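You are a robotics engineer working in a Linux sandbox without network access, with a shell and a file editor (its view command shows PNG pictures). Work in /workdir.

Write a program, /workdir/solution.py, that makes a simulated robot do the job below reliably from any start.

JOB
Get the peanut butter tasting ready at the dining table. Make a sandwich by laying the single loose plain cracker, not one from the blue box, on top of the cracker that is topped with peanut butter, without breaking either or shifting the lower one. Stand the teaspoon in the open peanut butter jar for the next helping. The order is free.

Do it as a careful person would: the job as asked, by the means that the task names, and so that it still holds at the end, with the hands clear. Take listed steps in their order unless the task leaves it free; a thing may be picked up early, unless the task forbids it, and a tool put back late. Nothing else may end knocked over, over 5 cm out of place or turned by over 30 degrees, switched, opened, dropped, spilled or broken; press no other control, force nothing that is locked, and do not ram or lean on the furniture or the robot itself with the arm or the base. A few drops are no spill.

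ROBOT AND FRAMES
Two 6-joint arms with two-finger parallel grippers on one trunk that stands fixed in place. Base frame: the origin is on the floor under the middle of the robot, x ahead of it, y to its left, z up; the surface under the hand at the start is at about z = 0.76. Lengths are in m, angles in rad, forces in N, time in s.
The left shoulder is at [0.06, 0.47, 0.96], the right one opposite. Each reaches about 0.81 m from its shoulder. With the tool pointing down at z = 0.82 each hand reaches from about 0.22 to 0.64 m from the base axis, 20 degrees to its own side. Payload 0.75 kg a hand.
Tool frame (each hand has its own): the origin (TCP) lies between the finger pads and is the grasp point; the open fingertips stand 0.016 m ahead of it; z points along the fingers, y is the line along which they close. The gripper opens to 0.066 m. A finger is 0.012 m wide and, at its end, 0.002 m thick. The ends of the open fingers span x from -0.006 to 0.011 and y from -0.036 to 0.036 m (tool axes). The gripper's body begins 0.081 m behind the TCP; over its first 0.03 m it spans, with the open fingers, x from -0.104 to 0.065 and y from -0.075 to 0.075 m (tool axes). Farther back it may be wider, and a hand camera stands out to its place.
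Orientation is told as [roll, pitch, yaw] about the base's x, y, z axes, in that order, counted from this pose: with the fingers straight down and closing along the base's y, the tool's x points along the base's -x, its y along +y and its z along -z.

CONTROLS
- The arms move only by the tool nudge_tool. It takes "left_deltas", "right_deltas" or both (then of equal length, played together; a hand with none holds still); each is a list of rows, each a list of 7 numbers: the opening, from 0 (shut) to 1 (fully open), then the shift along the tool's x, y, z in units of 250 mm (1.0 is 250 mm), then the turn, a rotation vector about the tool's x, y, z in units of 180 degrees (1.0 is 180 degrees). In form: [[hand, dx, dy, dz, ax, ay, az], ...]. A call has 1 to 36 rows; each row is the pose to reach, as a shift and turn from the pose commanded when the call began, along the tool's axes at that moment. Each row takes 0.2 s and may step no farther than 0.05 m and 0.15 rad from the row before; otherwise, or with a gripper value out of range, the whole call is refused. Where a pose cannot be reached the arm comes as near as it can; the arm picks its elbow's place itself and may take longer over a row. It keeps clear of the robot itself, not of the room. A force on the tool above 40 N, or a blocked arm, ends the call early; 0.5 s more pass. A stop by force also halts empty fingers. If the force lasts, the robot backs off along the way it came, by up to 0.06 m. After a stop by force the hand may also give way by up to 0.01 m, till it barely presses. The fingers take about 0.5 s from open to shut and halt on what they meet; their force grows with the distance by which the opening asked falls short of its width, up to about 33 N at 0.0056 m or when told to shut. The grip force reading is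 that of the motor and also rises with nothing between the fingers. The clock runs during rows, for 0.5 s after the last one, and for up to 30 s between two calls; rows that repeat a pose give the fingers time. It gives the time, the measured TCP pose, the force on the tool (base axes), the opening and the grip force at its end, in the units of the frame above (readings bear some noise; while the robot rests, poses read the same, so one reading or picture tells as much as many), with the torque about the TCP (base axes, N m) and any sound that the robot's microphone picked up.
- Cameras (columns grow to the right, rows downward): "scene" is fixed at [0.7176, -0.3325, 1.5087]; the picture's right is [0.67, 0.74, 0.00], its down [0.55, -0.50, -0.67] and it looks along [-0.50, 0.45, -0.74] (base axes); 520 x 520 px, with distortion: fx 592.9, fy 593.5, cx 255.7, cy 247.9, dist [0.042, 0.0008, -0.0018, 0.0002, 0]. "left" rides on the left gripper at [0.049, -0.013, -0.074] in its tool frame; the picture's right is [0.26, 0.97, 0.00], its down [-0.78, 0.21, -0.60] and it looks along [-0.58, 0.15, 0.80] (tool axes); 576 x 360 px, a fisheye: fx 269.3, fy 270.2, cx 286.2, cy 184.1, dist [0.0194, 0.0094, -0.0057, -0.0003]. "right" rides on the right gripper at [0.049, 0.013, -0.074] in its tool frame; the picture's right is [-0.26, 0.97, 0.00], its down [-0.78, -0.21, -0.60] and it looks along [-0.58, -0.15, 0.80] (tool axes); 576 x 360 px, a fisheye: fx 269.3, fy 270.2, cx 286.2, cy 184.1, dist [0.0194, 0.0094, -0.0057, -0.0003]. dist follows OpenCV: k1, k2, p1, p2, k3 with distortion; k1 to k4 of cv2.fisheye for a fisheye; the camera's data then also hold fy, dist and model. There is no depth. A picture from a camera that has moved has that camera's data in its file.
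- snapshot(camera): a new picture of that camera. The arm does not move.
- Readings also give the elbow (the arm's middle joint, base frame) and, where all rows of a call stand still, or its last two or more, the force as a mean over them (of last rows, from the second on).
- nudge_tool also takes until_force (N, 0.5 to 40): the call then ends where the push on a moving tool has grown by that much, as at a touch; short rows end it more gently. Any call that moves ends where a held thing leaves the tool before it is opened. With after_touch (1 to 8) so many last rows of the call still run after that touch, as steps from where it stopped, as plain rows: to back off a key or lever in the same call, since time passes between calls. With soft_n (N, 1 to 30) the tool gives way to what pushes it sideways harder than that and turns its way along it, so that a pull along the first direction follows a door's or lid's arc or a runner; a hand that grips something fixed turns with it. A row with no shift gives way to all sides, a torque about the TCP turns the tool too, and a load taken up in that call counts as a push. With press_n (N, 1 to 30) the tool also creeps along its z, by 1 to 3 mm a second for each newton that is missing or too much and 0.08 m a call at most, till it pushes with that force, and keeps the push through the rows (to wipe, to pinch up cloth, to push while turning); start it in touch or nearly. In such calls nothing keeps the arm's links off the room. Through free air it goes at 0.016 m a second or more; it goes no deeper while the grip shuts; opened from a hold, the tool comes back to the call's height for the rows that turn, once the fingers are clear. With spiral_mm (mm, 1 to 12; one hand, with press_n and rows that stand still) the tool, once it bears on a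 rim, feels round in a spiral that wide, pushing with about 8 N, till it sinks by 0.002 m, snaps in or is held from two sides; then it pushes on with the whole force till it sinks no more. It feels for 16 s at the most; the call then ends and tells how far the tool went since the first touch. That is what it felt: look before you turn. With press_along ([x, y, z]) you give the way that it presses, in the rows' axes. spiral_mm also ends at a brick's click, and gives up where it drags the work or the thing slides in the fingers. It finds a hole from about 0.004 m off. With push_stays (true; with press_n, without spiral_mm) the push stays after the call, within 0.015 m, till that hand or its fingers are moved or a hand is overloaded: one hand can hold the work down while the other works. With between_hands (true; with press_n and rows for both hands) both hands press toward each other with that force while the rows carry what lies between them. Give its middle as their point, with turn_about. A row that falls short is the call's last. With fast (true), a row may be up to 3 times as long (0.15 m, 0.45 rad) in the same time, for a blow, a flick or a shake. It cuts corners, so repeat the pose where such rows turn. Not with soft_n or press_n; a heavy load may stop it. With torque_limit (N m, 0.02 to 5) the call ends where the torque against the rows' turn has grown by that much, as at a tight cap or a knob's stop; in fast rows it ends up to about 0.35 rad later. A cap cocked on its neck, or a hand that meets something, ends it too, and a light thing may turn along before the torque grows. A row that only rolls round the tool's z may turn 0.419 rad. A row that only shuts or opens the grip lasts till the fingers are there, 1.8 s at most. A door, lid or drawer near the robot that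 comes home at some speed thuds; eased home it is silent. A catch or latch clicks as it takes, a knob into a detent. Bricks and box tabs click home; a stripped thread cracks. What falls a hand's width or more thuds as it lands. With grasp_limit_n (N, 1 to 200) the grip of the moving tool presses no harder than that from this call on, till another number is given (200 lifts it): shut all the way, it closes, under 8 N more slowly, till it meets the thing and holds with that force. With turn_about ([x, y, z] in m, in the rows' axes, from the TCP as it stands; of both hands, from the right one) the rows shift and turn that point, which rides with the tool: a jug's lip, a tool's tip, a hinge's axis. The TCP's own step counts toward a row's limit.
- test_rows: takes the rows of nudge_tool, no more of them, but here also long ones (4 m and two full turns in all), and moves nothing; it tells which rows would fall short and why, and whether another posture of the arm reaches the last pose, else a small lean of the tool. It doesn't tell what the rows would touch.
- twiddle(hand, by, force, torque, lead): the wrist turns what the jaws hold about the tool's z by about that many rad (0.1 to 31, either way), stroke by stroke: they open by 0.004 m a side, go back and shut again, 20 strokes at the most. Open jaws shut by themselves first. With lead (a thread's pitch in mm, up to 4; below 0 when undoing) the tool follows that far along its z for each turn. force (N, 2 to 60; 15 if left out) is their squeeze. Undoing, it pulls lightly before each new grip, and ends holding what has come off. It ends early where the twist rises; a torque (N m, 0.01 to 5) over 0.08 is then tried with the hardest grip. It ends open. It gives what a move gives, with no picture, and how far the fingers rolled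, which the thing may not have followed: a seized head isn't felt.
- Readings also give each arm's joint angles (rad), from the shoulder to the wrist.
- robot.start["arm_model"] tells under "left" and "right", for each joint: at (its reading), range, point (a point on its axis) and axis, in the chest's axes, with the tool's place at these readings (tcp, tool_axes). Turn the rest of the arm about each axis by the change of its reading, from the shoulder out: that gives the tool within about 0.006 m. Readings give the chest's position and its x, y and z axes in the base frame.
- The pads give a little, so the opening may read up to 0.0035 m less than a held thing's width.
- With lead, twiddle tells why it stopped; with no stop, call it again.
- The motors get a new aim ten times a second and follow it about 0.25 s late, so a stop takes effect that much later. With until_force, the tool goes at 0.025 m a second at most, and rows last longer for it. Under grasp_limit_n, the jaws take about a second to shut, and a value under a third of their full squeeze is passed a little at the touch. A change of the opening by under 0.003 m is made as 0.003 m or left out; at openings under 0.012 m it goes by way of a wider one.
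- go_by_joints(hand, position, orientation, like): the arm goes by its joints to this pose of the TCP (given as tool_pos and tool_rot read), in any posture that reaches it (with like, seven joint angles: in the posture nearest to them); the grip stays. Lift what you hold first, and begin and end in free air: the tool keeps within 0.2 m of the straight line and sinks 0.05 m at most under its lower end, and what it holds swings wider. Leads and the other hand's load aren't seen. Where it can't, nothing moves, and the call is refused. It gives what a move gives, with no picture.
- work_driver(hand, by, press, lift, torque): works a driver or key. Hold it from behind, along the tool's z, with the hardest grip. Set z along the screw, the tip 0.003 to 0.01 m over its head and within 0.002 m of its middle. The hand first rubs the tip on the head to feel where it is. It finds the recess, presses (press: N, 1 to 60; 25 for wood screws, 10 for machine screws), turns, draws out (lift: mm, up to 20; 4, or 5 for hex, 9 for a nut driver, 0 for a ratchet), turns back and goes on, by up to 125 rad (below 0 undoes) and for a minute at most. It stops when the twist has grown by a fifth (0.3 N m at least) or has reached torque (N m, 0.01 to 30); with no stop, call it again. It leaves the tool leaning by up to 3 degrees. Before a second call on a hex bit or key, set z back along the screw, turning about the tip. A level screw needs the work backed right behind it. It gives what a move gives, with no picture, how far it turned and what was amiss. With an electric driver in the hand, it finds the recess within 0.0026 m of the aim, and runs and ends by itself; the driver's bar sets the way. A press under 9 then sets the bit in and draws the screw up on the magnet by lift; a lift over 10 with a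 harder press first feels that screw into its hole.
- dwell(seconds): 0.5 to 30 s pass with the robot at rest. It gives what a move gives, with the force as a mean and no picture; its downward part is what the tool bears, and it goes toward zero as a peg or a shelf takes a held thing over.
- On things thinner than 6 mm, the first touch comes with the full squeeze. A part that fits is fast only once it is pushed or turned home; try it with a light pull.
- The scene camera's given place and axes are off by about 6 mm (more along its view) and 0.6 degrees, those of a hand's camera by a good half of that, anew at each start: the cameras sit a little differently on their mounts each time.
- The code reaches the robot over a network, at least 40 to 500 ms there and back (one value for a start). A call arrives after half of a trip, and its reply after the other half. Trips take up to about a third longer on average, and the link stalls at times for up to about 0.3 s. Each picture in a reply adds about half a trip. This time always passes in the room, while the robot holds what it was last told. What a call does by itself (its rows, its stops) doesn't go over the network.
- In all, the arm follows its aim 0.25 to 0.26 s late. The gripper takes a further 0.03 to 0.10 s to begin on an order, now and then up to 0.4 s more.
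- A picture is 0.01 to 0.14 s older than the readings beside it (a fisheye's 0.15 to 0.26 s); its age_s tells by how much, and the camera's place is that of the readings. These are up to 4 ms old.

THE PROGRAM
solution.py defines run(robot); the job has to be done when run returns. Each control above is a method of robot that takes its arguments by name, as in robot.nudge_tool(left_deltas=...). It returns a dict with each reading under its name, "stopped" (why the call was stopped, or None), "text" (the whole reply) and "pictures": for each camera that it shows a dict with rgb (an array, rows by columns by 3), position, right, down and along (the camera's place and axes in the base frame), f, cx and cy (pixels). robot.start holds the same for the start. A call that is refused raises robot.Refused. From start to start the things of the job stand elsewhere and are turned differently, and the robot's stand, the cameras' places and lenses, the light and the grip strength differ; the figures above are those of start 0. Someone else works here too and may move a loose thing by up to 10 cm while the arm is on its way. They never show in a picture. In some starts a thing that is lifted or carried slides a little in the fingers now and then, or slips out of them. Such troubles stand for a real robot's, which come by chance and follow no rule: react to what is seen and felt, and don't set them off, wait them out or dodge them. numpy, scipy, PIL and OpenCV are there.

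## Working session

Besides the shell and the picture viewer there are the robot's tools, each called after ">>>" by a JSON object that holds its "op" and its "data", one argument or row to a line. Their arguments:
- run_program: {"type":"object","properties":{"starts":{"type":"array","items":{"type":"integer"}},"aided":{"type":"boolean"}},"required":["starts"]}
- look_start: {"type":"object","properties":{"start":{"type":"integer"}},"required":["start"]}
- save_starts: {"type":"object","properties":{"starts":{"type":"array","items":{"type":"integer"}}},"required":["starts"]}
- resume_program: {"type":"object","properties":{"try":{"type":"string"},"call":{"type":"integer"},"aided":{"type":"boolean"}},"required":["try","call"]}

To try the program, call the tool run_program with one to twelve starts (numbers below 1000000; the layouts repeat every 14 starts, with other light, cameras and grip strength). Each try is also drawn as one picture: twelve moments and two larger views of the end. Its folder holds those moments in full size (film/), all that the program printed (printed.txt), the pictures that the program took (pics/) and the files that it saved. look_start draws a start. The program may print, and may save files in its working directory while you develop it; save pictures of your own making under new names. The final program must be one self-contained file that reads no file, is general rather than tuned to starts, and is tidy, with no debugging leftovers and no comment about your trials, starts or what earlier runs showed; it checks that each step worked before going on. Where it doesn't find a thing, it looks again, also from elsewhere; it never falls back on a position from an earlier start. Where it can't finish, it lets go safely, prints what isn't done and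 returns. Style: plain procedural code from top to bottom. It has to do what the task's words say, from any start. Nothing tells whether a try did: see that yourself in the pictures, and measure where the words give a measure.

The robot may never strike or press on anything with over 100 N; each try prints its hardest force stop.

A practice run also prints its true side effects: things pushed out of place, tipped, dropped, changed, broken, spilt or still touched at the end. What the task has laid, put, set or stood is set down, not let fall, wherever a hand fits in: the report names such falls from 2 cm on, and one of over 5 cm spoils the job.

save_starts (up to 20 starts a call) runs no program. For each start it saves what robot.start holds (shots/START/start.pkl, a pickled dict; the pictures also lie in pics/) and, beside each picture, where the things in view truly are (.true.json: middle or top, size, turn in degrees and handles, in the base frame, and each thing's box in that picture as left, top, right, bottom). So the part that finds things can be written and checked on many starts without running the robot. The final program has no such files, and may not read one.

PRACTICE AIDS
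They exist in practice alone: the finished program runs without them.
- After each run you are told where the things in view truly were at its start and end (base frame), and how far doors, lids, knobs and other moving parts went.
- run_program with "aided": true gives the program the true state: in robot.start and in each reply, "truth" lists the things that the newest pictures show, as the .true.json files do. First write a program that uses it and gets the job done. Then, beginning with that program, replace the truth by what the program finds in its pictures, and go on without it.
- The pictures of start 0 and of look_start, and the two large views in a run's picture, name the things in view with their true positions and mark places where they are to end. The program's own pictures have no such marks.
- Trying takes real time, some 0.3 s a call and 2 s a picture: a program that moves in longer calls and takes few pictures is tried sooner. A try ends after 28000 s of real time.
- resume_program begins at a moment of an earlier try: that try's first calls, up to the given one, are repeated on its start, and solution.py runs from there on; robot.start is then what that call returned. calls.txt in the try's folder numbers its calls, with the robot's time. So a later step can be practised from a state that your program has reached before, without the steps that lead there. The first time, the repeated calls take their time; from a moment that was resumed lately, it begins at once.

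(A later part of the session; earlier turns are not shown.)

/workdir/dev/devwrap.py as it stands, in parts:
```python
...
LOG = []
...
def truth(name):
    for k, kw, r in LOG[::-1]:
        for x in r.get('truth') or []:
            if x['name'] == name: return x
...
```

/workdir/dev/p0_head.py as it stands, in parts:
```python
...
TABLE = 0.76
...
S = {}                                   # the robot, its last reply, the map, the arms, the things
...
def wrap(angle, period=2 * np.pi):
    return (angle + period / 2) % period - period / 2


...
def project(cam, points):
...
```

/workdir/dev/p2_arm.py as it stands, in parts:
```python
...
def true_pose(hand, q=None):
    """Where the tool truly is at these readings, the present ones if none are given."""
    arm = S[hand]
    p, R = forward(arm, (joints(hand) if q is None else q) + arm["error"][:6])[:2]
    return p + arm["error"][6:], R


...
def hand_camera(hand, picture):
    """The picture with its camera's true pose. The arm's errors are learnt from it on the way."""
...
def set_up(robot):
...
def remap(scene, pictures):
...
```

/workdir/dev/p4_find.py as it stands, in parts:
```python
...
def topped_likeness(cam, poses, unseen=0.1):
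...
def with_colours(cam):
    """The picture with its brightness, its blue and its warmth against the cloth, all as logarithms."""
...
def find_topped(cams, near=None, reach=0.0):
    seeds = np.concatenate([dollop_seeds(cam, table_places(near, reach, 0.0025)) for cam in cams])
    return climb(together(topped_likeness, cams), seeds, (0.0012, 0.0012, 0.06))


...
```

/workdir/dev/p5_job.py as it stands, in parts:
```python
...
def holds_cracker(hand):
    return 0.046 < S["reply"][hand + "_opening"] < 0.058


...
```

```bash
cd /workdir/dev; cat p5_job.py devwrap.py
```

```text
# ---------------------------------------------------------------- looking round and moving about

FINDERS = dict(topped=(find_topped, 0.62), jar=(find_jar, 0.55), plain=(find_plain, 0.55), spoon=(find_spoon, 0.5))
LOOKOUTS = [(0.24, 0.33, 1.08), (0.33, 0.22, 1.08), (0.38, 0.32, 1.1), (0.27, 0.16, 1.02)]


def view(*names):
    return [with_colours(look(name)) for name in names]


def sight(name, cams, reach=None):
    """Find a thing, within reach of its last place or anywhere, and note where it is.
    Gives how far it has moved; None if these pictures do not show it."""
    find, least = FINDERS[name]
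    last = S["things"].get(name)
    pose, score = find(cams, last, reach) if reach else find(cams)
    if last is not None and np.linalg.norm(pose[:2] - last[:2]) > 0.01:
        same, same_score = find(cams, last, 0.04 if name == "spoon" else 0.008)
        pose, score = (same, same_score) if same_score > score - 0.1 else (pose, score - 0.08)
    dbg("sight", name, len(cams), np.r_[pose[:2] * 1000, np.degrees(pose[2])], round(score, 2), terr(name, pose))
    if score < least:
        return None
    S["things"][name] = pose
    return 0.0 if last is None else np.linalg.norm(pose[:2] - last[:2])


def width_of(hand):
    return max(S["reply"][hand + "_opening"], S[hand]["opening"] * FULL_OPEN)


def note_shapes():
    for hand in HANDS:
        S[hand]["shape"] = arm_shape(hand, joints(hand), FULL_OPEN)


def travel(hand, q, load=NOTHING, speed=0.2):
    """Take a clear way to this posture."""
    path = None if q is None else route(hand, joints(hand), q, width_of(hand), load)
    if path is None: dbg("   NO ROUTE", hand, q)
    arrived = path is not None and follow(hand, path, speed)
    note_shapes()
    return arrived


def slide(hand, p, R, speed=0.06, free=True):
    """Go straight to this pose."""
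    path = line(hand, p, R)
    if path is None: dbg("   NO LINE", hand, p)
    return path is not None and follow(hand, path, speed, free)


def lift(hand, rise):
    p, R = true_pose(hand)
    return any(slide(hand, p + rise * UP - back * R[:, 2], R) for back in (0, rise))


def go_to_lookout(hand, number=0, target=(0.42, -0.04)):
    """Take the hand out of the way, with its camera on the target."""
    x, y, z = LOOKOUTS[number % len(LOOKOUTS)]
    p = np.array([x, y if hand == "left" else max(-y, S["edge"] + 0.06), z])
    away = np.array(target[:2]) - p[:2]
    best = np.arctan2(np.linalg.norm(away) + 0.08, z + 0.06 - TABLE) - 0.4
    for lean in (best, best / 2, 0.0):
        q = solve(hand, p, tool_axes(np.arctan2(away[1], away[0]), lean))
        if q is not None and (np.abs(q - joints(hand)).max() < 0.05 or travel(hand, q)):
            return True
    return False


def survey(names, cams=None):
    """Find these things, from one pair of lookouts after the other. Gives those not found."""
    for number in range(len(LOOKOUTS) + 1):
        names = [name for name in names if sight(name, cams) is None]
        if "topped" in S["things"] and S["edge"] == AREA[2]:
            S["edge"] = S["things"]["topped"][1] - 0.17
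        if not names or number == len(LOOKOUTS):
            return names
        for hand in HANDS:
            go_to_lookout(hand, number)
        cams = view("scene", *HANDS)


def ease(hand, share):
    """Take the push off the fingertips, but leave them where they are."""
    q, (p, R) = joints(hand), true_pose(hand)
    J = forward(S[hand], q)[2]
    rising = np.linalg.lstsq(J, np.r_[UP, 0, 0, 0], rcond=None)[0]
    play(hand, [q + S[hand]["sag"] + share * np.sign(rising) * (np.abs(rising) > 0.2) * FRICTION] * 2)


def touch_down(hand, p, R):
    """Lower the fingertips onto the table, which they touch at this pose."""
    if not (slide(hand, p + 0.007 * UP, R, 0.03) and settle(hand, p + 0.007 * UP, R, 0.0025, 2) < 0.005):
        return False
    for depth in (0.002, 0.0045, 0.007):
        if not slide(hand, p - depth * UP, R, 0.03, free=False):
            return False
        short = true_pose(hand)[0][2] - p[2] + depth
        dbg("   down", depth, (true_pose(hand)[0] - p) * 1000, S["reply"][hand + "_contact_force"])
        if short > 0.002 and short < depth + 0.0012:
            break
    ease(hand, 0.4)
    return true_pose(hand)[0][2] - p[2] < 0.004


def let_go(hand):
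    """Rise from the table and open the empty fingers."""
    if true_pose(hand)[0][2] < TABLE + 0.05:
        if S[hand]["opening"] == 0:
            set_grip(hand, S["reply"][hand + "_opening"] + 0.013)
        lift(hand, 0.04)
    if S[hand]["opening"] < 1:
        set_grip(hand, FULL_OPEN, grasp_limit_n=200)


# ---------------------------------------------------------------- the sandwich

def holds_cracker(hand):
    return 0.046 < S["reply"][hand + "_opening"] < 0.058


def cracker_load(lean):
    corners = np.array([(x, y, 0) for x in (-1, 0, 1) for y in (-1, 0, 1)]) * CRACKER / 2
    return pinch_point(lean) + corners @ tool_axes(0, lean)


def take_cracker(hand, yaw, lean):
    """Pinch the plain cracker by two edges and lift it a little."""
    def pose(height):
        plain = S["things"]["plain"]
        return pinch_pose(plain, yaw + wrap(plain[2] - yaw, np.pi / 2), lean, height)

    if not travel(hand, solve(hand, *pose(0.06)) if solve(hand, *pose(0.06)) is not None else solve(hand, *pose(0.03))):
        return False
    for height in (0.02, 0.02, 0.0):
        moved = sight("plain", view(hand), 0.12)
        if moved is None or moved > (0.012 if height else 0.005):
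            return False
        if height and not (slide(hand, *pose(height)) and settle(hand, *pose(height), 0.003, 1) < 0.008):
            return False
    if not touch_down(hand, *pose(0.0)):
        return False
    moved = sight("plain", view(hand), 0.03)
    if moved is None or moved > 0.006:
        return False
    for force in (4, 6):
        if set_grip(hand, 0.0, rows=2, grasp_limit_n=force) < 0.056:
            break
    dbg("grip", S["reply"][hand + "_opening"], S["reply"][hand + "_grip_force"], (true_pose(hand)[0] - pose(0)[0]) * 1000)
    S[hand]["touch"] = true_pose(hand)[0][2] - pose(0.0)[0][2]
    return holds_cracker(hand) and slide(hand, *pose(0.032), 0.04) and holds_cracker(hand)


def held_cracker(hand, cam, lean):
    """The middle of the held cracker's underside in the tool frame; None if it is not seen there."""
    p, R = true_pose(hand)
    pinch = p + R @ pinch_point(lean)
    pose, score = find_plain([cam], pinch, 0.02, pinch[2] - TABLE + 0.0035)
    held = R.T @ (np.array([pose[0], pose[1], pinch[2]]) - p)
    dbg("held", (held - pinch_point(lean)) * 1000, round(score, 2), inhand(hand, "plain"))
    return held if score > 0.5 and holds_cracker(hand) else None


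def lay_cracker(hand, lean):
    """Carry the held cracker over the topped one and let it go just above the peanut butter."""
    load, held = cracker_load(lean), pinch_point(lean)

    def pose(height, aside=0.0):
        topped = S["things"]["topped"]
        R = tool_axes(yaw + wrap(topped[2] - yaw, np.pi / 2), lean)
        top = np.r_[topped[:2], TABLE + height] + rotv(topped[2] * UP) @ DOLLOP_TOP
        return top + aside * R[:, 1] - R @ held, R

    for attempt in range(5):
        grips = cracker_grips(hand, S["things"]["topped"], [lean], DOLLOP_HEIGHT, ("topped",))
        if not grips or not holds_cracker(hand):
            return False
        yaw = min(grips, key=lambda grip: grip[0] + 0.1 * np.abs(grip[3][0] - joints(hand)).max())[1]
        beside = [rate(hand, [pose(0.034, aside)], CRACKER, load) for aside in (0.075, -0.075, 0.06, -0.06)]
        beside = sorted((rated for rated in beside if rated), key=lambda rated: rated[0])
        if beside and not travel(hand, beside[attempt % len(beside)][1][0], load, 0.12):
            continue
        cams = view(hand, "scene")
        moved = sight("topped", cams, 0.13)
        if moved is None or moved > 0.012:
            continue
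        if not travel(hand, solve(hand, *pose(0.034)), load, 0.08):
            continue
        seen = held_cracker(hand, view(hand)[0], lean)
        held = held if seen is None else seen
        if slide(hand, *pose(0.034), 0.04) and slide(hand, *pose(LET_GO_AT), 0.02) and settle(hand, *pose(LET_GO_AT), 0.0015) < 0.005:
            if holds_cracker(hand):
                set_grip(hand, FULL_OPEN, rows=4)
                lift(hand, 0.025)
                return True
    return False


DOLLOP_TOP = np.array([0.001, 0.002, 0.0])   # the middle of its flat top in the lower cracker's axes
LET_GO_AT = DOLLOP_HEIGHT + 0.006


def sandwich_made(hand):
    """Whether the plain cracker lies over the topped one's place, at the height of the peanut butter."""
    cams, topped = view(hand), S["things"]["topped"]
    (pose, high), (_, low) = (find_plain(cams, topped, 0.03, height) for height in (DOLLOP_HEIGHT + 0.003, 0.004))
    dbg("sandwich", (pose[:2] - topped[:2]) * 1000, round(high, 2), round(low, 2)); tr("plain cracker", "topped cracker")
    return high > max(low, 0.4) and np.linalg.norm(pose[:2] - topped[:2]) < 0.016


def put_back(hand, place):
    """Set what the hand holds down on the table again."""
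    p, R = place
    if travel(hand, solve(hand, p + 0.035 * UP, R)):
        slide(hand, p + 0.001 * UP, R, 0.03, free=False)


def make_sandwich():
    plan = plan_cracker(HANDS)
    dbg("PLAN cracker", plan and (plan[0], np.degrees(plan[1:])))
    if plan is None:
        return
    hand, yaw, lean = plan
    if take_cracker(hand, yaw, lean):
        place = pinch_pose(S["things"].pop("plain"), yaw, lean)
        if lay_cracker(hand, lean):
            if sandwich_made(hand):
                S["things"]["sandwich"] = S["things"].pop("topped")
        elif holds_cracker(hand):
            put_back(hand, place)
    let_go(hand)


# ---------------------------------------------------------------- the spoon

def holds_spoon(hand):
    return 0.002 < S["reply"][hand + "_opening"] < 0.014


def take_spoon(hand, lean, side):
    """Pinch the spoon's handle near its end and lift it a little."""
    def pose(back):
        return spoon_grip_pose(S["things"]["spoon"], lean, side, back)

    S[hand]["opening"] = SPOON_OPEN / FULL_OPEN
    if not travel(hand, solve(hand, *pose(0.07))):
        return False
    for back in (0.03, 0.03, 0.0):
        seen, score = fit_handle(view(hand)[0], S["things"]["spoon"])
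        dbg("handle", np.r_[(seen - S["things"]["spoon"])[:2] * 1000, np.degrees(seen[2] - S["things"]["spoon"][2])], round(score, 2), terr("spoon", seen))
        if score < 0.5 or np.linalg.norm(seen[:2] - S["things"]["spoon"][:2]) > 0.015:
            return False
        S["things"]["spoon"] = seen
        if back and not (slide(hand, *pose(back)) and settle(hand, *pose(back), 0.003, 1) < 0.008):
            return False
    if not touch_down(hand, *pose(0.0)):
        return False
    set_grip(hand, 0.0, rows=3, grasp_limit_n=200)
    dbg("grip", S["reply"][hand + "_opening"], S["reply"][hand + "_grip_force"], (true_pose(hand)[0] - pose(0)[0]) * 1000)
    return holds_spoon(hand) and lift(hand, 0.04) and holds_spoon(hand)


def dip_spoon(hand, lean, side):
    """Turn the held spoon bowl down over the jar, lower it to the bottom and let it go."""
    load = spoon_load(lean, side)
    view(hand); dbg("inhand", inhand(hand, "spoon"))
    for attempt in range(5):
        dips = sorted(spoon_dips(hand, lean, side), key=lambda dip: dip[0] + 0.1 * np.abs(dip[3][0] - joints(hand)).max())
        dip = next((dip for dip in dips if route(hand, joints(hand), dip[3][0], 0.007, load)), None)
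        if dip is None or not holds_spoon(hand):
            return False
        _, yaw, slant, postures = dip
        dbg("DIP", np.degrees([yaw, slant]))
        if not travel(hand, postures[0], load, 0.15):
            continue
        view(hand)
        moved = sight("jar", view("scene", OTHER[hand]), 0.13)
        dbg("inhand", inhand(hand, "spoon"))
        if moved is None or moved > 0.012:
            continue

        def pose(height):
            return dip_pose(S["things"]["jar"], lean, side, yaw, slant, height)

        if not (slide(hand, *pose(JAR_HEIGHT + 0.02)) and settle(hand, *pose(JAR_HEIGHT + 0.02), 0.003) < 0.008):
            continue
        if slide(hand, *pose(0.03), 0.05) and slide(hand, *pose(0.007), 0.03, free=False) and holds_spoon(hand):
            view(hand, "scene"); dbg("inhand", inhand(hand, "spoon")); tr("teaspoon", "peanut butter jar")
            ease(hand, 0.0)
            set_grip(hand, 0.025)
            p, R = true_pose(hand)
            slide(hand, p - 0.06 * R[:, 2] + 0.01 * UP, R)
            return True
        slide(hand, *pose(JAR_HEIGHT + 0.03))
    return False


def stand_spoon():
    plan = plan_spoon(HANDS)
    dbg("PLAN spoon", plan and (plan[0], np.degrees(plan[1]), plan[2]))
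    if plan is None:
        return
    hand, lean, side = plan
    go_to_lookout(OTHER[hand], 0, S["things"]["jar"])
    if take_spoon(hand, lean, side):
        place = spoon_grip_pose(S["things"].pop("spoon"), lean, side)
        if dip_spoon(hand, lean, side):
            S["things"]["stood"] = S["things"]["jar"]
            return
        if holds_spoon(hand):
            put_back(hand, place)
    let_go(hand)


# ---------------------------------------------------------------- the job

def run(robot):
    cams = [with_colours(cam) for cam in set_up(robot)]
    note_shapes()
    things = S["things"]
    survey(["topped", "jar", "plain", "spoon"], cams)
    for attempt in range(10):
        for hand in HANDS:
            go_to_lookout(hand)
        names = [] if "sandwich" in things else ["topped", "plain"]
        names += [] if "stood" in things else ["jar", "spoon"]
        if not names:
            break
        missing = survey(names, view("scene", *HANDS))
        if "sandwich" not in things and not {"topped", "plain"} & set(missing):
            make_sandwich()
        elif "stood" not in things and not {"jar", "spoon"} & set(missing):
            stand_spoon()
        else:
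            break
    view("scene", *HANDS); tr("plain cracker", "topped cracker", "teaspoon", "peanut butter jar")
    for name, job in (("sandwich", "the sandwich is not made"), ("stood", "the teaspoon does not stand in the jar")):
        if name not in things:
            print("Not done:", job)


import pickle, time
np.set_printoptions(precision=1, suppress=True, linewidth=200)
LOG = []
def dbg(*a):
    if len(LOG) >= len(OLD): print(f"[{S['reply']['clock']:.0f}|{len(LOG)-1}]", *a, file=open('dbg.txt', 'a'))
def truth(name):
    for k, kw, r in LOG[::-1]:
        for x in r.get('truth') or []:
            if x['name'] == name: return x
def tr(*names):
    for n in names:
        x = truth(n); dbg('TRUTH', n, ' '.join(f'{k}={v}' for k, v in x.items() if k not in ('name', 'size', 'box', 'corners')) if x else None)
OLD = pickle.load(open(f'/workdir/runs/{REPLAY[0]}/log.pkl', 'rb'))[:REPLAY[1] + 1] if 'REPLAY' in globals() else []
class Proxy:
    def __init__(s, robot):
        s._r = robot; s.start = OLD[0][2] if OLD else robot.start; s.Refused = robot.Refused; LOG.append(('start', {}, s.start))
    def __getattr__(s, n):
        f = getattr(s._r, n)
        def g(**kw):
            if len(LOG) < len(OLD):
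                assert OLD[len(LOG)][0] == n, (len(LOG), n)
                LOG.append(OLD[len(LOG)]); return LOG[-1][2]
            r = f(**kw); LOG.append((n, kw, r))
            if 'sound' in r['text'] or 'hear' in r['text']: dbg('SOUND', [l for l in r['text'].split('\n') if 'sound' in l or 'hear' in l])
            return r
        return g
_run = run
def run(robot):
    try: _run(Proxy(robot))
    finally: pickle.dump(LOG, open('log.pkl', 'wb'))
NAMES = dict(plain='plain cracker', topped='topped cracker', spoon='teaspoon', jar='peanut butter jar')
def terr(name, pose):
    t = truth(NAMES[name])
    if not t: return ''
    per = np.pi / 2 if name == 'plain' else 2 * np.pi
    return 'err ' + str(np.r_[(pose[:2] - t['centre'][:2]) * 1000, 0 if name == 'jar' else np.degrees(wrap(pose[2] - np.radians(t['yaw']), per))])
def inhand(hand, name):
    t = truth(NAMES[name])
    if not t: return ''
    p, R = true_pose(hand)
    return f"true in tool {R.T @ (np.array(t['centre']) - p) * 1000} yaw {t['yaw']} tilt {t['tilt']} open {S['reply'][hand + '_opening']}"
```

```bash
cd /workdir/dev; cat c5.py; cat build.sh; cat /workdir/sum.py; ls /workdir/runs | tail -20
```

```text
# localisation benchmark on logged aided runs
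import sys,glob,pickle,multiprocessing as mp
src=''.join(open(f'/workdir/dev/{f}.py').read() for f in ('p0_head','p1_map','p2_arm','p3_plan','p4_find','p5_job','devwrap'))
for a,b in eval(sys.argv[1]) if len(sys.argv)>1 else []:
    assert a in src,a; src=src.replace(a,b)
exec(src); cv2.setNumThreads(1)
def dbg(*a): pass
def one(run):
    L=pickle.load(open(run+'/log.pkl','rb'))[:125]; LOG.clear(); LOG.append(L[0])
    class Rb: start=L[0][2]
    cams=set_up(Rb()); T=truth('topped cracker'); out=dict(touch=[],held=[],top=[],nloc=[]); first=[]
    top=find_topped([with_colours(cams[0])],T['centre'],0.015)[0] if T else None
    for i,(n,kw,r) in enumerate(L[1:],1):
        LOG.append(L[i])
        if n=='nudge_tool':
            S['reply']=r; h='left' if 'left_deltas' in kw else 'right'; rows=kw[h+'_deltas']
            nxt=[x for x in L[i+1:i+5] if x[0]=='nudge_tool']
            if len(nxt)>1 and 'grasp_limit_n' in nxt[1][1] and 'grasp_limit_n' not in nxt[0][1] and list(nxt[1][1].values())[0][0][0]==0:
                p,R=true_pose(h); out['touch'].append((min((p+R@pinch_point(s))[2] for s in (-1,1))-TABLE)*1000)
        elif kw['camera']=='scene':
            if not first: first=[r['pictures']['scene']]
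        else:
            h=kw['camera']
            if 'remap' in globals() and len(first) in (1,2):
                first.append((h,r['pictures'][h]))
                if len(first)==3: remap(first[0],dict(first[1:])); top=find_topped([with_colours(S['scene'])],T['centre'],0.015)[0] if T else None
                continue
            cam=hand_camera(h,r['pictures'][h]); out['nloc'].append(cam['located']); p,R=true_pose(h); t=[x for x in r['truth'] if x['name']=='plain cracker']
            if holds_cracker(h) and t and t[0]['centre'][2]>0.78:
                out['held'].append((t[0]['centre'][2]-0.002-min((p+R@pinch_point(s))[2] for s in (-1,1)))*1000)
    return out
runs=sorted(sum([glob.glob(f'/workdir/runs/{a}_*') for a in (sys.argv[2:] or ['019','020'])],[]))
with mp.Pool(2) as P: res=P.map(one,runs,1)
for k in ('touch','held'):
    print(k,' '.join(str(np.array(o[k][:4])) for o in res)); a=np.concatenate([o[k][:4] for o in res]); print('   mean %.2f sd %.2f max %.1f'%(a.mean(),a.std(),np.abs(a).max()))
print('located',np.mean(np.concatenate([o['nloc'] for o in res])))
#!/bin/bash
cd /workdir/dev; cat p0_head.py p1_map.py p2_arm.py p3_plan.py p4_find.py p5_job.py devwrap.py > ../solution.py; python3 -m py_compile ../solution.py
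import sys,glob,re,pickle,os
import numpy as np
np.set_printoptions(precision=1,suppress=True)
for d in sorted(sum([glob.glob(f'/workdir/runs/{a}_*') for a in sys.argv[1:]],[]),key=lambda d:(d.split('/')[-1][:3],int(d.split('start')[-1]))):
    t=open(d+'/dbg.txt').read() if os.path.exists(d+'/dbg.txt') else ''
    print('==',d.split('/')[-1],open(d+'/printed.txt').read().strip()[-300:])
    for l in t.split('\n'):
        if re.search(r'PLAN|STOPPED|NO |grip|held|inhand|sandwich|DIP|SOUND|NOTE',l): print('  ',l.replace('np.float64','').replace('true in tool','')[:150])
    fin=[l for l in t.split('\n') if 'TRUTH' in l][-4:]
    try:
        c=[np.array(eval(re.search(r'centre=(\[.*?\])',l).group(1))) for l in fin]; ti=[re.search(r'tilt=(\d+)',l).group(1) for l in fin]
        print('   END cracker',(c[0]-c[1])*1000,ti[0],'spoon',(c[2]-c[3])*1000,ti[2],ti[3],fin[-1].split()[0])
    except Exception as e: print('   END ?')
010_start0
011_start0
012_start0
013_start0
014_start0
015_start0
016_start0
017_start0
018_start0
019_start0
019_start1
019_start2
020_start2
020_start3
020_start4
020_start5
020_start6
020_start7
020_start8
020_start9
```

```bash
cd /workdir/dev; time python3 c5.py; python3 /workdir/sum.py 020 | grep -E "==|END"
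```

```text
touch [-1.2 -0.9] [-1.9 -0.4] [1.2] [0.9 1. ] [ 0.2 -1.2] [-1.  -1.6] [1.7 3.3] [-0.5 -0.1] [-2.8 -1.3] [-1.9] [1.  0.6 1.8]
   mean -0.15 sd 1.47 max 3.3
held [1.3 1.2] [1.3 1.2] [-0.8 -0.7 -1.1 -0.3] [-1.3 -1.1 -1.2 -1.9] [0.5 0.3] [0.4] [-1.9 -1.7] [ 0.2 -0.5 -0.1] [2.5 2.8] [2.2 2.4] [-3.6  1.6  1.6]
   mean 0.14 sd 1.57 max 3.6
located 0.9111969111969112
== 020_start2 
   END cracker [-4.  4. 16.] 20 spoon [14.  4. 20.] 69 0 [199|86]
== 020_start3 
   END cracker [ 4.  1. 16.] 9 spoon [  4. -14.  21.] 69 0 [172|71]
== 020_start4 Not done: the sandwich is not made
   END cracker [-7. -4. 14.] 24 spoon [ -9. -12.  21.] 69 0 [275|118]
== 020_start5 
   END cracker [-2. -3. 16.] 9 spoon [-10. -12.  21.] 71 0 [182|77]
== 020_start6 
   END cracker [ 4. -2. 16.] 10 spoon [-11.   9.  21.] 69 0 [176|74]
== 020_start7 
   END cracker [ 2. -1. 16.] 9 spoon [12.  2. 19.] 67 0 [242|95]
== 020_start8 Not done: the teaspoon does not stand in the jar
   END cracker [ 2. -5. 16.] 10 spoon [  24. -131.  -41.] 0 0 [632|240]
== 020_start9 
   END cracker [ 1. -2. 16.] 9 spoon [13.  6. 21.] 70 0 [216|97]
real	1m27.547s
user	2m30.179s
sys	0m16.316s
```

```bash
cd /workdir/runs; for d in 020_start2 020_start3 020_start5 020_start6 020_start7 020_start8; do echo == $d; grep -E "down|grip" $d/dbg.txt | head -14; done; echo; sed -n 1,200p 020_start4/dbg.txt | cut -c1-170 | sed -n 20,90p
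```

```text
== 020_start2
[76|23]    down 0.002 [-0.2  0.6  0.6] [2.3, 4.2, 13.9]
[79|26] grip 0.0529 3.5 [ 1.5 -0.6  1.2]
[147|61]    down 0.002 [ 0.6  0.5 -2. ] [0.7, -4.3, 6.8]
[149|62]    down 0.0045 [ 0.9 -0.  -0.9] [-5.4, 7.8, 8.8]
[151|64] grip 0.0083 24.3 [ 0.8  0.1 -0.9]
== 020_start3
[48|15]    down 0.002 [0.2 0.1 0.7] [3.7, 2.6, 13.0]
[52|18] grip 0.0528 6.1 [-0.2 -0.1  1.6]
[120|47]    down 0.002 [ 0.7  0.9 -0.3] [-3.0, 6.7, 4.1]
[121|48]    down 0.0045 [ 0.1  0.5 -0.6] [-7.1, 14.8, 15.2]
[124|50] grip 0.0072 32.8 [0.4 0.6 0.1]
== 020_start5
[50|15]    down 0.002 [-0.1  0.3  1.4] [3.0, 4.3, 18.9]
[51|16]    down 0.0045 [0.2 0.6 1.4] [-0.1, -1.2, 21.9]
[52|17]    down 0.007 [-0.   0.7  1.4] [-3.8, -4.4, 28.4]
[57|20] grip 0.0528 4.4 [0.7 1.  2.4]
[120|49]    down 0.002 [-0.3 -0.7  1.3] [-11.7, 12.2, 15.5]
[121|50]    down 0.0045 [ 0.5 -1.1  1.5] [-11.0, 10.7, 17.4]
[122|51]    down 0.007 [ 0.5 -1.2  1.8] [-15.4, 15.6, 22.2]
[125|53] grip 0.007 20.7 [ 1.  -1.   2.1]
== 020_start6
[52|15]    down 0.002 [-0.5 -0.7 -0. ] [-12.4, -6.8, 9.6]
[54|16]    down 0.0045 [ 0.1 -0.4 -0. ] [-12.8, -8.1, 15.2]
[58|19] grip 0.053 4.3 [-0.3 -1.2  1. ]
[125|48]    down 0.002 [1.1 2.6 1.9] [-8.8, -19.3, 4.5]
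[126|49]    down 0.0045 [1.3 2.4 1.3] [4.9, 12.3, 12.9]
[128|50]    down 0.007 [0.5 2.8 1.9] [-6.9, -12.7, 10.1]
[131|52] grip 0.0072 23.8 [0.3 3.  2.3]
== 020_start7
[46|15]    down 0.002 [ 0.8 -0.1  1.1] [-1.3, -0.1, 9.7]
[50|18] grip 0.053 3.6 [ 0.2 -0.3  0.7]
[195|72]    down 0.002 [ 0.6 -0.9  0.1] [-5.8, 7.3, 10.2]
[197|74] grip 0.007 32.8 [-0.6 -0.5 -0.1]
== 020_start8
[100|27]    down 0.002 [-0.4  0.1 -0.4] [-0.2, -1.3, 8.0]
[101|28]    down 0.0045 [-0.4  0.1 -0.4] [0.3, -0.1, 13.0]
[105|31] grip 0.0529 4.0 [-0.9  1.   0. ]
[172|63]    down 0.002 [ 1.1 -0.1  5.8] [2.9, -3.2, 16.5]
[173|64]    down 0.0045 [1.6 0.2 5.8] [4.8, -5.4, 19.1]
[175|65]    down 0.007 [ 0.8 -0.4  5.5] [1.8, -1.7, 22.0]
[238|88]    down 0.002 [-0.4  0.5  5.7] [0.1, -2.7, 18.8]
[239|89]    down 0.0045 [ 0.8 -0.1  6. ] [-15.0, 22.6, 19.5]
[241|90]    down 0.007 [ 0.1 -0.8  5.9] [1.1, -1.4, 24.9]
[304|113]    down 0.002 [-0.  -0.3  6.4] [-9.3, 18.9, 13.2]
[305|114]    down 0.0045 [ 0.3 -0.9  6.8] [-11.1, 20.3, 17.4]
[306|115]    down 0.007 [ 0.3 -0.9  7. ] [3.9, -4.9, 23.9]
[369|138]    down 0.002 [ 1.  -1.8  7. ] [-13.9, 22.9, 14.5]
[371|139]    down 0.0045 [ 0.6 -1.5  7. ] [-6.8, 10.0, 18.9]

[50|16]    seen right 56 [ 0.5 -0.5 -0.3] [ 0.3 -0.3 -0.2] err [ 19.9 -16.3  14.6 -29.5  -6.2 -10.2   3.1  -2.8  -3.5]
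[50|16] sight topped 3 [ 481.6 -234.3  204.8] 0.96 err [-4.4 -3.3  0.8]
[50|16] sight plain 3 [ 279.2 -296.6    6. ] 0.68 err [-1.8 -3.6  1. ]
[50|16] sight jar 3 [372.5 -46.1   0. ] 1.0 err [-4.5 -7.1  0. ]
[50|16] sight spoon 3 [356.2  81.9  23.7] 1.06 err [-4.8 -6.1 -0.3]
[50|16] PLAN cracker ('right', array([96.,  0.]))
[63|19]    seen right 11 [-1.2  0.1  0.4] [-0.4  0.3  0.1] err [ 23.  -16.1  17.2 -32.3  -1.1  -6.9   3.3  -2.1  -2.9]
[63|19] sight plain 1 [ 278.8 -297.     5. ] 0.83 err [-2.2 -4.   0. ]
[65|20]    settle [-2.   1.4 -1.5] [-0.4  0.2 -0. ] [2.5, 2.2, 7.0]
[65|21]    seen right 8 [ 0.1 -0.3  0.5] [-0.   0.1 -0. ] err [ 21.8 -17.   18.4 -31.3   0.4  -8.2   3.7  -1.9  -2.5]
[65|21] sight plain 1 [ 278.6 -296.8    5. ] 0.79 err [-2.4 -3.8  0. ]
[67|22]    settle [1.  0.6 2.9] [ 0.5 -0.5 -0.1] [8.8, 9.1, -5.3]
[68|23]    settle [-1.7 -1.8 -3.1] [-0.3  0.6  0. ] [-9.5, -5.7, 3.0]
[68|24]    seen right 7 [-0.2  0.2  0.1] [ 0. -0. -0.] err [ 22.3 -17.4  18.6 -31.3   0.4  -7.6   3.7  -1.7  -2.4]
[68|24] sight plain 1 [ 278.4 -297.     5. ] 0.78 err [-2.6 -4.   0. ]
[70|25]    settle [ 0.2  0.4 -1.1] [ 0.1 -0.1  0.2] [3.2, 2.3, 7.5]
[71|26]    down 0.002 [-0.5 -0.2  0.3] [3.0, -0.2, 19.0]
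[72|28]    seen right 5 [0.5 0.2 0.3] [ 0. -0.  0.] err [ 21.8 -18.3  18.1 -31.6   1.4  -7.9   4.   -1.6  -2.4]
[72|28] sight plain 1 [ 278.6 -296.8    5. ] 0.79 err [-2.4 -3.8  0. ]
[76|29] grip 0.053 3.2 [-0.3 -1.   1.5]
[85|32]    seen right 10 [-0.5 -4.1 -3.7] [-0.2  0.3  0.3] err [ 15.1 -11.4  18.3 -32.5  -0.3 -19.9   1.7  -2.2  -2.5]
[85|33] sight topped 2 [ 473.2 -203.7  310. ] 0.51 err [-12.8  27.3 106. ]
[91|34]    STOPPED stopped in row 14 (right hand): the held thing left the tool; the commanded pose is now the measured one
[103|40]    seen left 53 [ 0.1 -0.  -0. ] [ 0. -0. -0.] err [ -4.2  -0.2   5.3  17.5  29.1 -49.4   2.7  -7.2   0.2]
[103|41]    seen right 55 [0.9 1.5 1.2] [ 0.7 -0.5 -0.2] err [ 13.9 -13.8  15.8 -26.8  -9.2 -18.    2.   -1.8  -2.5]
[103|41] sight topped 3 [ 428.1 -195.7   58.6] 0.52 err [ -57.9   35.3 -145.4]
[103|41] sight plain 3 [ 467.6 -241.6   24. ] 0.46 err [-11.4  -6.6  -2. ]
[103|41] sight jar 3 [372.2 -45.8   0. ] 1.02 err [-4.8 -6.8  0. ]
[103|41] sight spoon 3 [356.2  81.9  24. ] 1.05 err [-4.8 -6.1 -0. ]
[103|43]    seen left 51 [-0.1 -0.1  0.1] [ 0. -0. -0.] err [ -4.5  -0.2   5.2  17.   29.  -50.1   2.5  -7.4   0.3]
[103|44]    seen right 55 [-0.3 -0.  -0.7] [-0.   0.1 -0. ] err [ 13.7 -14.2  17.3 -26.7  -9.  -17.7   1.9  -1.7  -2.8]
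[103|44] sight topped 3 [ 427.5 -195.1   59.1] 0.52 err [ -58.5   35.9 -144.9]
[103|44] sight plain 3 [ 467.6 -241.6   25. ] 0.41 err [-11.4  -6.6  -1. ]
[123|48]    seen left 48 [0.1 0.3 0.1] [ 0.1  0.2 -0.1] err [ -6.2  -0.4   6.6  18.5  31.1 -52.6   2.7  -7.7   0.6]
[123|49]    seen right 62 [-0.8  0.9 -0.7] [ 0.1 -0.1 -0. ] err [ 16.5 -12.8  16.6 -27.5 -12.1 -14.6   1.2  -1.9  -3.2]
[123|49] sight topped 3 [189.4  67.8  90. ] 0.54 err [-296.6  298.8 -114. ]
[123|49] sight plain 3 [ 481.6 -237.6   23. ] 0.56 err [ 2.6 -2.6 -3. ]
[132|53]    seen left 53 [-0.7  0.1  0.6] [ 0.1 -0.2  0. ] err [ -5.4  -2.8   5.7  15.7  31.1 -51.7   2.3  -7.8   0.3]
[132|54]    seen right 60 [ 0.3 -0.8 -1.7] [-0.2  0.3  0.1] err [ 16.1  -9.7  18.1 -28.7 -10.1 -15.6   1.2  -2.4  -3.5]
[132|54] sight topped 3 [ 378.2 -185.6   60. ] 0.55 err [-107.8   45.4 -144. ]
[149|59]    seen left 57 [ 0.9  0.3 -0.1] [-0.1  0.2  0.2] err [ -6.8  -3.8   5.   19.6  33.1 -49.9   3.4  -7.5  -0.4]
[149|60]    seen right 61 [-0.7  0.8  0.4] [ 0.3 -0.5  0.1] err [ 19.  -10.9  14.8 -35.1 -15.  -12.7   0.1  -2.7  -4.4]
[149|60] sight topped 3 [570.8 -66.5 146.4] 0.58 err [ 84.8 164.5 -57.6]
[149|60] PLAN spoon ('left', np.float64(27.0), 1)
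[168|64]    seen left 15 [-1.8  0.7  1.4] [-0.3  0.2 -0.1] err [ -5.8  -5.2   9.   23.4  26.  -49.5   2.8  -6.7   1.4]
[168|64] handle [ 0.9 -1.4 -0.1] 0.81 err [-3.9 -7.5 -0.1]
[171|65]    settle [ 0.8 -0.9 -2.1] [-0.  -0.3 -0.3] [-1.8, 0.0, 4.8]
[171|66]    seen left 7 [ 0.8  0.2 -0.4] [ 0. -0.  0.] err [ -6.9  -4.6   8.1  22.7  26.2 -50.4   3.   -6.6   1.1]
[171|66] handle [0.8 1.2 0.3] 0.76 err [-3.1 -6.3  0.1]
[173|67]    settle [-0.9  1.3 -2.7] [ 0.3 -0.1  0.2] [5.4, -13.8, -8.0]
[174|68]    settle [-0.8 -0.3 -0.3] [0.4 0.1 0.4] [-0.1, 1.8, -8.4]
[174|69]    seen left 11 [ 0.5  0.9 -0.1] [-0.  -0.1  0. ] err [ -8.   -3.9   8.6  21.2  24.3 -49.2   2.9  -5.9   1.4]
[174|69] handle [-0.2 -1.2  0. ] 0.77 err [-3.2 -7.5  0.1]
[176|70]    settle [-0.3 -1.7  1.8] [-0.7  0.  -0.4] [0.7, -2.9, 5.9]
[178|71]    down 0.002 [ 1.1 -1.7 -1.2] [-5.9, 14.9, 4.9]
[179|72]    down 0.0045 [ 1.5 -2.3 -0.9] [1.2, -10.7, 10.5]
[182|74] grip 0.0074 26.8 [ 0.6 -2.2 -0.6]
[184|76]    seen left 18 [-0.1 -0.  -0.2] [ 0. -0. -0.] err [ -7.7  -3.5   8.8  20.4  23.7 -48.9   2.9  -5.9   1.4]
[184|76] inhand true in tool [-40.2   4.3  31.1] yaw 24.0 tilt 5 open 0.0074
[184|76] DIP [60.  0.]
[197|79]    seen left 21 [-1.3 -0.1 -2. ] [-0.2  0.2 -0.6] err [ -5.1  -0.6   5.6  24.9  31.2 -52.9   3.3  -5.   -0.7]
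[197|81]    seen right 52 [1.  0.7 1.3] [0.3 0.4 0.1] err [ 22.1  -6.2  11.7 -29.2 -13.5 -10.    0.9  -3.6  -3.4]
[197|81] sight jar 2 [372.2 -45.3   0. ] 0.87 err [-4.8 -6.3  0. ]
[197|81] inhand true in tool [-35.9   0.4  21.7] yaw -165.0 tilt 91 open 0.0074
[200|82]    settle [ 0.3 -0.2 -1.1] [0.2 0.6 0. ] [2.6, -2.3, 4.8]
[204|85]    seen left 15 [-0.7  0.   0.8] [-0.2 -0.1 -0.2] err [ -4.9  -1.1   3.3  26.   34.2 -55.9   2.8  -4.8  -1.2]
[204|86] inhand true in tool [-35.3   0.4  22.6] yaw -178.0 tilt 90 open 0.0074
[204|86] TRUTH teaspoon centre=[0.375, -0.037, 0.837] yaw=-178.0 tilt=90 foot_top_z=[0.767, 0.907] handles=[[0.375, -0.037, 0.856]]
[204|86] TRUTH peanut butter jar centre=[0.377, -0.039, 0.808] yaw=167.0 tilt=0 foot_top_z=[0.76, 0.856]
[229|95]    seen left 38 [ 0.9 -1.7  0.2] [0.3 0.1 0.5] err [ -8.9   2.3   2.5  20.1  32.9 -52.9   2.5  -7.3  -0.6]
[229|96]    seen right 56 [ 0.  -0.4  0.3] [ 0.  -0.1  0. ] err [ 22.1  -7.2  11.1 -29.6 -13.9 -10.4   1.   -3.8  -3.4]
```

```bash
cd /workdir/dev; cat > c7.py <<'E'
# collect the stand-off views (hand cam located + truth) from logs
import sys,glob,pickle,multiprocessing as mp
src=''.join(open(f'/workdir/dev/{f}.py').read() for f in ('p0_head','p1_map','p2_arm','p3_plan','p4_find','p5_job','devwrap'))
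exec(src); cv2.setNumThreads(1)
def dbg(*a): pass
def one(run):
    L=pickle.load(open(run+'/log.pkl','rb'))[:70]; LOG.clear(); LOG.append(L[0])
    class Rb: start=L[0][2]
    cams=set_up(Rb()); out=[]; first=[]; top=None
    for i,(n,kw,r) in enumerate(L[1:],1):
        LOG.append(L[i])
        if n=='nudge_tool': S['reply']=r
        elif kw['camera']=='scene':
            if not first: first=[r['pictures']['scene']]
            if out and out[-1]['i']==i-1: out[-1]['scene']=dict(S['scene'],rgb=r['pictures']['scene']['rgb'])
        else:
            h=kw['camera']
            if len(first) in (1,2):
                first.append((h,r['pictures'][h]))
                if len(first)==3:
                    cams=remap(first[0],dict(first[1:])); T=truth('topped cracker'); top=find_topped([with_colours(c) for c in cams],T['centre'],0.015)[0]; T0=T
                continue
            cam=hand_camera(h,r['pictures'][h])
            if holds_cracker(h): out.append(dict(i=i,run=run,hand=h,cam=dict(cam,rgb=r['pictures'][h]['rgb']),top=top,T0=T0,T=truth('topped cracker'),P=truth('plain cracker'),pose=true_pose(h)))
    return out
runs=sorted(sum([glob.glob(f'/workdir/runs/{a}_*') for a in (sys.argv[1:] or ['019','020'])],[]))
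with mp.Pool(2) as P: res=sum(P.map(one,runs,1),[])
pickle.dump(res,open('stand.pkl','wb')); print(len(res),[(o['run'][-10:],o['i'],'scene' in o) for o in res])
ims=[cv2.resize(o['cam']['rgb'],None,fx=0.66,fy=0.66,interpolation=cv2.INTER_AREA) for o in res if 'scene' in o]
while len(ims)%4: ims.append(ims[0]*0)
cv2.imwrite('/tmp/a.png',np.vstack([np.hstack(ims[i:i+4]) for i in range(0,len(ims),4)])[...,::-1])
E
time python3 c7.py
```

```text
28 [('019_start0', 22, True), ('019_start0', 25, False), ('019_start1', 22, True), ('019_start1', 25, False), ('019_start2', 34, True), ('019_start2', 37, True), ('019_start2', 40, True), ('019_start2', 43, True), ('019_start2', 46, False), ('020_start2', 30, True), ('020_start2', 33, True), ('020_start2', 36, True), ('020_start2', 39, False), ('020_start3', 21, True), ('020_start3', 24, False), ('020_start4', 32, True), ('020_start5', 23, True), ('020_start5', 26, False), ('020_start6', 22, True), ('020_start6', 25, True), ('020_start6', 28, False), ('020_start7', 21, True), ('020_start7', 24, False), ('020_start8', 34, True), ('020_start8', 37, False), ('020_start9', 23, True), ('020_start9', 48, True), ('020_start9', 51, False)]
real	1m12.917s
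user	2m1.449s
sys	0m13.575s
```

View /tmp/a.png

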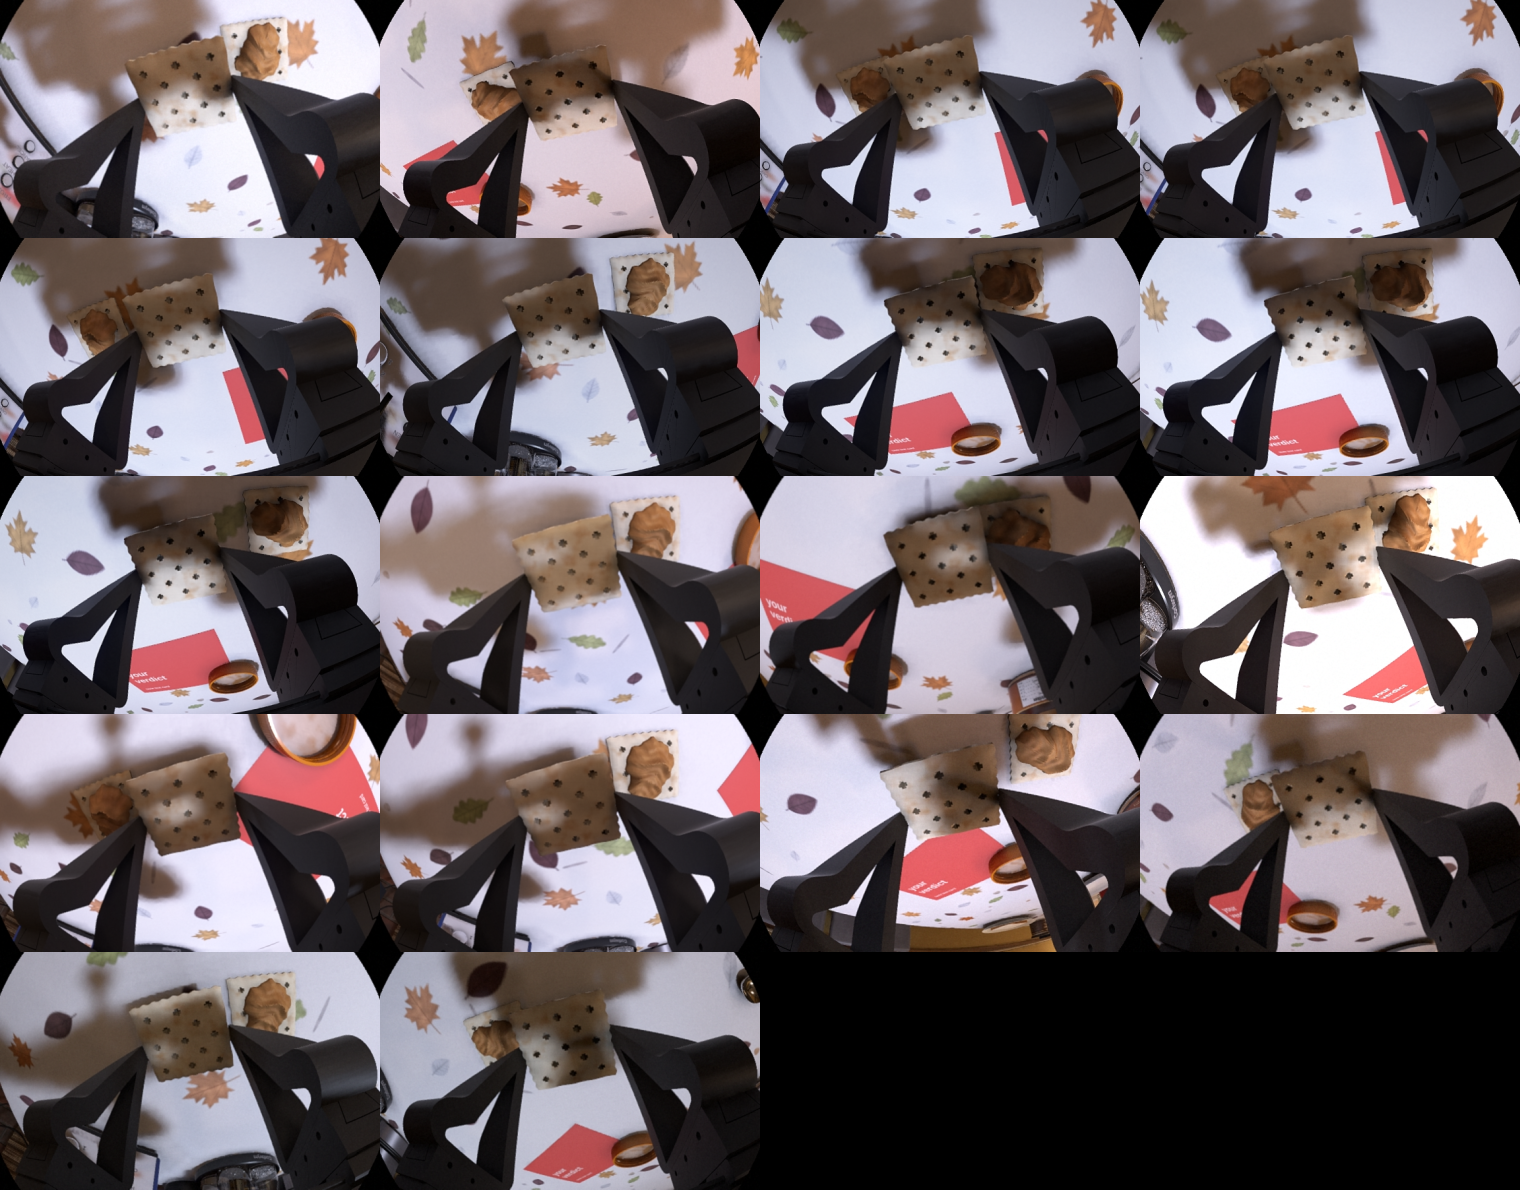

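```bash
cd /workdir/dev; cat > c8.py <<'E'
import sys,glob,pickle
src=''.join(open(f'/workdir/dev/{f}.py').read() for f in ('p0_head','p1_map','p2_arm','p3_plan','p4_find','p5_job','devwrap'))
for a,b in eval(sys.argv[1]) if len(sys.argv)>1 else []:
    assert a in src,a; src=src.replace(a,b)
exec(src)
ims=[]
for o in pickle.load(open('stand.pkl','rb')):
    if 'scene' not in o: continue
    top=o['top']; s=''
    for k in ('cam','scene'):
        cam=with_colours(dict(o[k],rgb=o[k]['rgb'].astype(np.float32)))
        p,sc=find_topped([cam],top,0.012); s+=f" | {k} {np.r_[(p-top)[:2]*1000,np.degrees(wrap(p[2]-top[2]))]} {sc:.2f} at-old {topped_likeness(cam,top[None])[0]:.2f}"
    print(o['run'][-10:],o['i'],(np.array(o['T']['centre'])-o['T0']['centre'])*1000,s)
    uv=project(o['scene'],np.r_[top[:2],TABLE]).astype(int); im=np.pad(o['scene']['rgb'],((80,80),(80,80),(0,0)))[uv[1]:uv[1]+160,uv[0]:uv[0]+160]; ims.append(cv2.resize(im,None,fx=1.5,fy=1.5))
while len(ims)%6: ims.append(ims[0]*0)
cv2.imwrite('/tmp/a.png',np.vstack([np.hstack(ims[i:i+6]) for i in range(0,len(ims),6)])[...,::-1])
E
python3 c8.py; grep -h "PLAN cracker" /workdir/runs/0{19,20}_*/dbg.txt
```

```text
019_start0 22 [0. 0. 0.]  | cam [-1.5 -0.4  0. ] 0.72 at-old 0.65 | scene [-1.8 -2.3 92.2] 0.39 at-old 0.33
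019_start1 22 [0. 0. 0.]  | cam [-2.   0.6  5.7] 0.53 at-old 0.47 | scene [ 0.8 -0.1 -1.3] 0.89 at-old 0.88
019_start2 34 [0. 0. 0.]  | cam [ -3.2   5.3 154.7] 0.50 at-old 0.29 | scene [  13.9   10.1 -114.3] 0.32 at-old 0.12
019_start2 37 [0. 0. 0.]  | cam [ -3.2   5.3 153.6] 0.49 at-old 0.30 | scene [13.9  7.9 65.3] 0.30 at-old 0.13
019_start2 40 [0. 0. 0.]  | cam [-1.6  1.2  0.4] 0.56 at-old 0.28 | scene [  9.   -1.9 -64.3] 0.23 at-old 0.17
019_start2 43 [0. 0. 0.]  | cam [-0.9  0.3  1.7] 0.72 at-old 0.67 | scene [ 0.1 -0.2 -0.4] 0.86 at-old 0.86
020_start2 30 [0. 0. 0.]  | cam [-0.2  1.3 -6. ] 0.62 at-old 0.56 | scene [ 3.3 -8.2 71.4] 0.52 at-old 0.41
020_start2 33 [0. 0. 0.]  | cam [-1.4  1.4 -3. ] 0.60 at-old 0.54 | scene [ 0.7 -9.2 73. ] 0.54 at-old 0.25
020_start2 36 [0. 0. 0.]  | cam [-1.3  0.3 -1.7] 0.76 at-old 0.64 | scene [  9.6 -12.3 148.8] 0.45 at-old 0.15
020_start3 21 [0. 0. 0.]  | cam [-0.7  1.7 -0.4] 0.69 at-old 0.62 | scene [ 0.1  0.5 -5.2] 0.76 at-old 0.73
020_start4 32 [0. 0. 0.]  | cam [ 11.3 -11.7 -19. ] 0.58 at-old 0.20 | scene [ -9.2  13.8 -72.2] 0.50 at-old 0.07
020_start5 23 [0. 0. 0.]  | cam [-1.  -0.5  0. ] 0.74 at-old 0.66 | scene [-14.8  -4.3 -18.3] 0.34 at-old 0.15
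020_start6 22 [0. 0. 0.]  | cam [  0.1   6.1 -26.6] 0.49 at-old 0.29 | scene [  5.5   0.3 173. ] 0.48 at-old 0.35
020_start6 25 [0. 0. 0.]  | cam [-0.4  0.6 -6.1] 0.70 at-old 0.65 | scene [ -3.5   0.2 -53.1] 0.56 at-old 0.49
020_start7 21 [0. 0. 0.]  | cam [ 0.7 -2.3 -2.7] 0.86 at-old 0.81 | scene [ 0.  -0.7 -1.3] 0.80 at-old 0.80
020_start8 34 [0. 0. 0.]  | cam [0.2 2.6 7.9] 0.55 at-old 0.41 | scene [ 0.4 -0.8 -3.9] 0.89 at-old 0.88
020_start9 23 [0. 0. 0.]  | cam [-0.4  1.8  1.3] 0.72 at-old 0.62 | scene [0.1 0.  0. ] 0.92 at-old 0.92
020_start9 48 [0. 0. 0.]  | cam [-1.4 -0.2 -3.6] 0.62 at-old 0.57 | scene [-0.3 -0.4  1.6] 0.83 at-old 0.82
[28|7] PLAN cracker ('right', array([128.,   0.]))
[59|15] PLAN cracker ('right', array([126.,   0.]))
[28|7] PLAN cracker ('right', array([6., 0.]))
[29|7] PLAN cracker ('right', array([98.,  0.]))
[50|16] PLAN cracker ('right', array([96.,  0.]))
[30|7] PLAN cracker ('right', array([89.,  0.]))
[32|7] PLAN cracker ('right', array([345.,   0.]))
[26|7] PLAN cracker ('right', array([72., 15.]))
[28|7] PLAN cracker ('right', array([192., -12.]))
[70|17] PLAN cracker ('right', array([101.,   0.]))
[30|8] PLAN cracker ('right', array([11.,  0.]))
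[81|33] PLAN cracker ('right', array([35.,  0.]))grep: /workdir/runs/019_*/dbg.txt: No such file or directory
```

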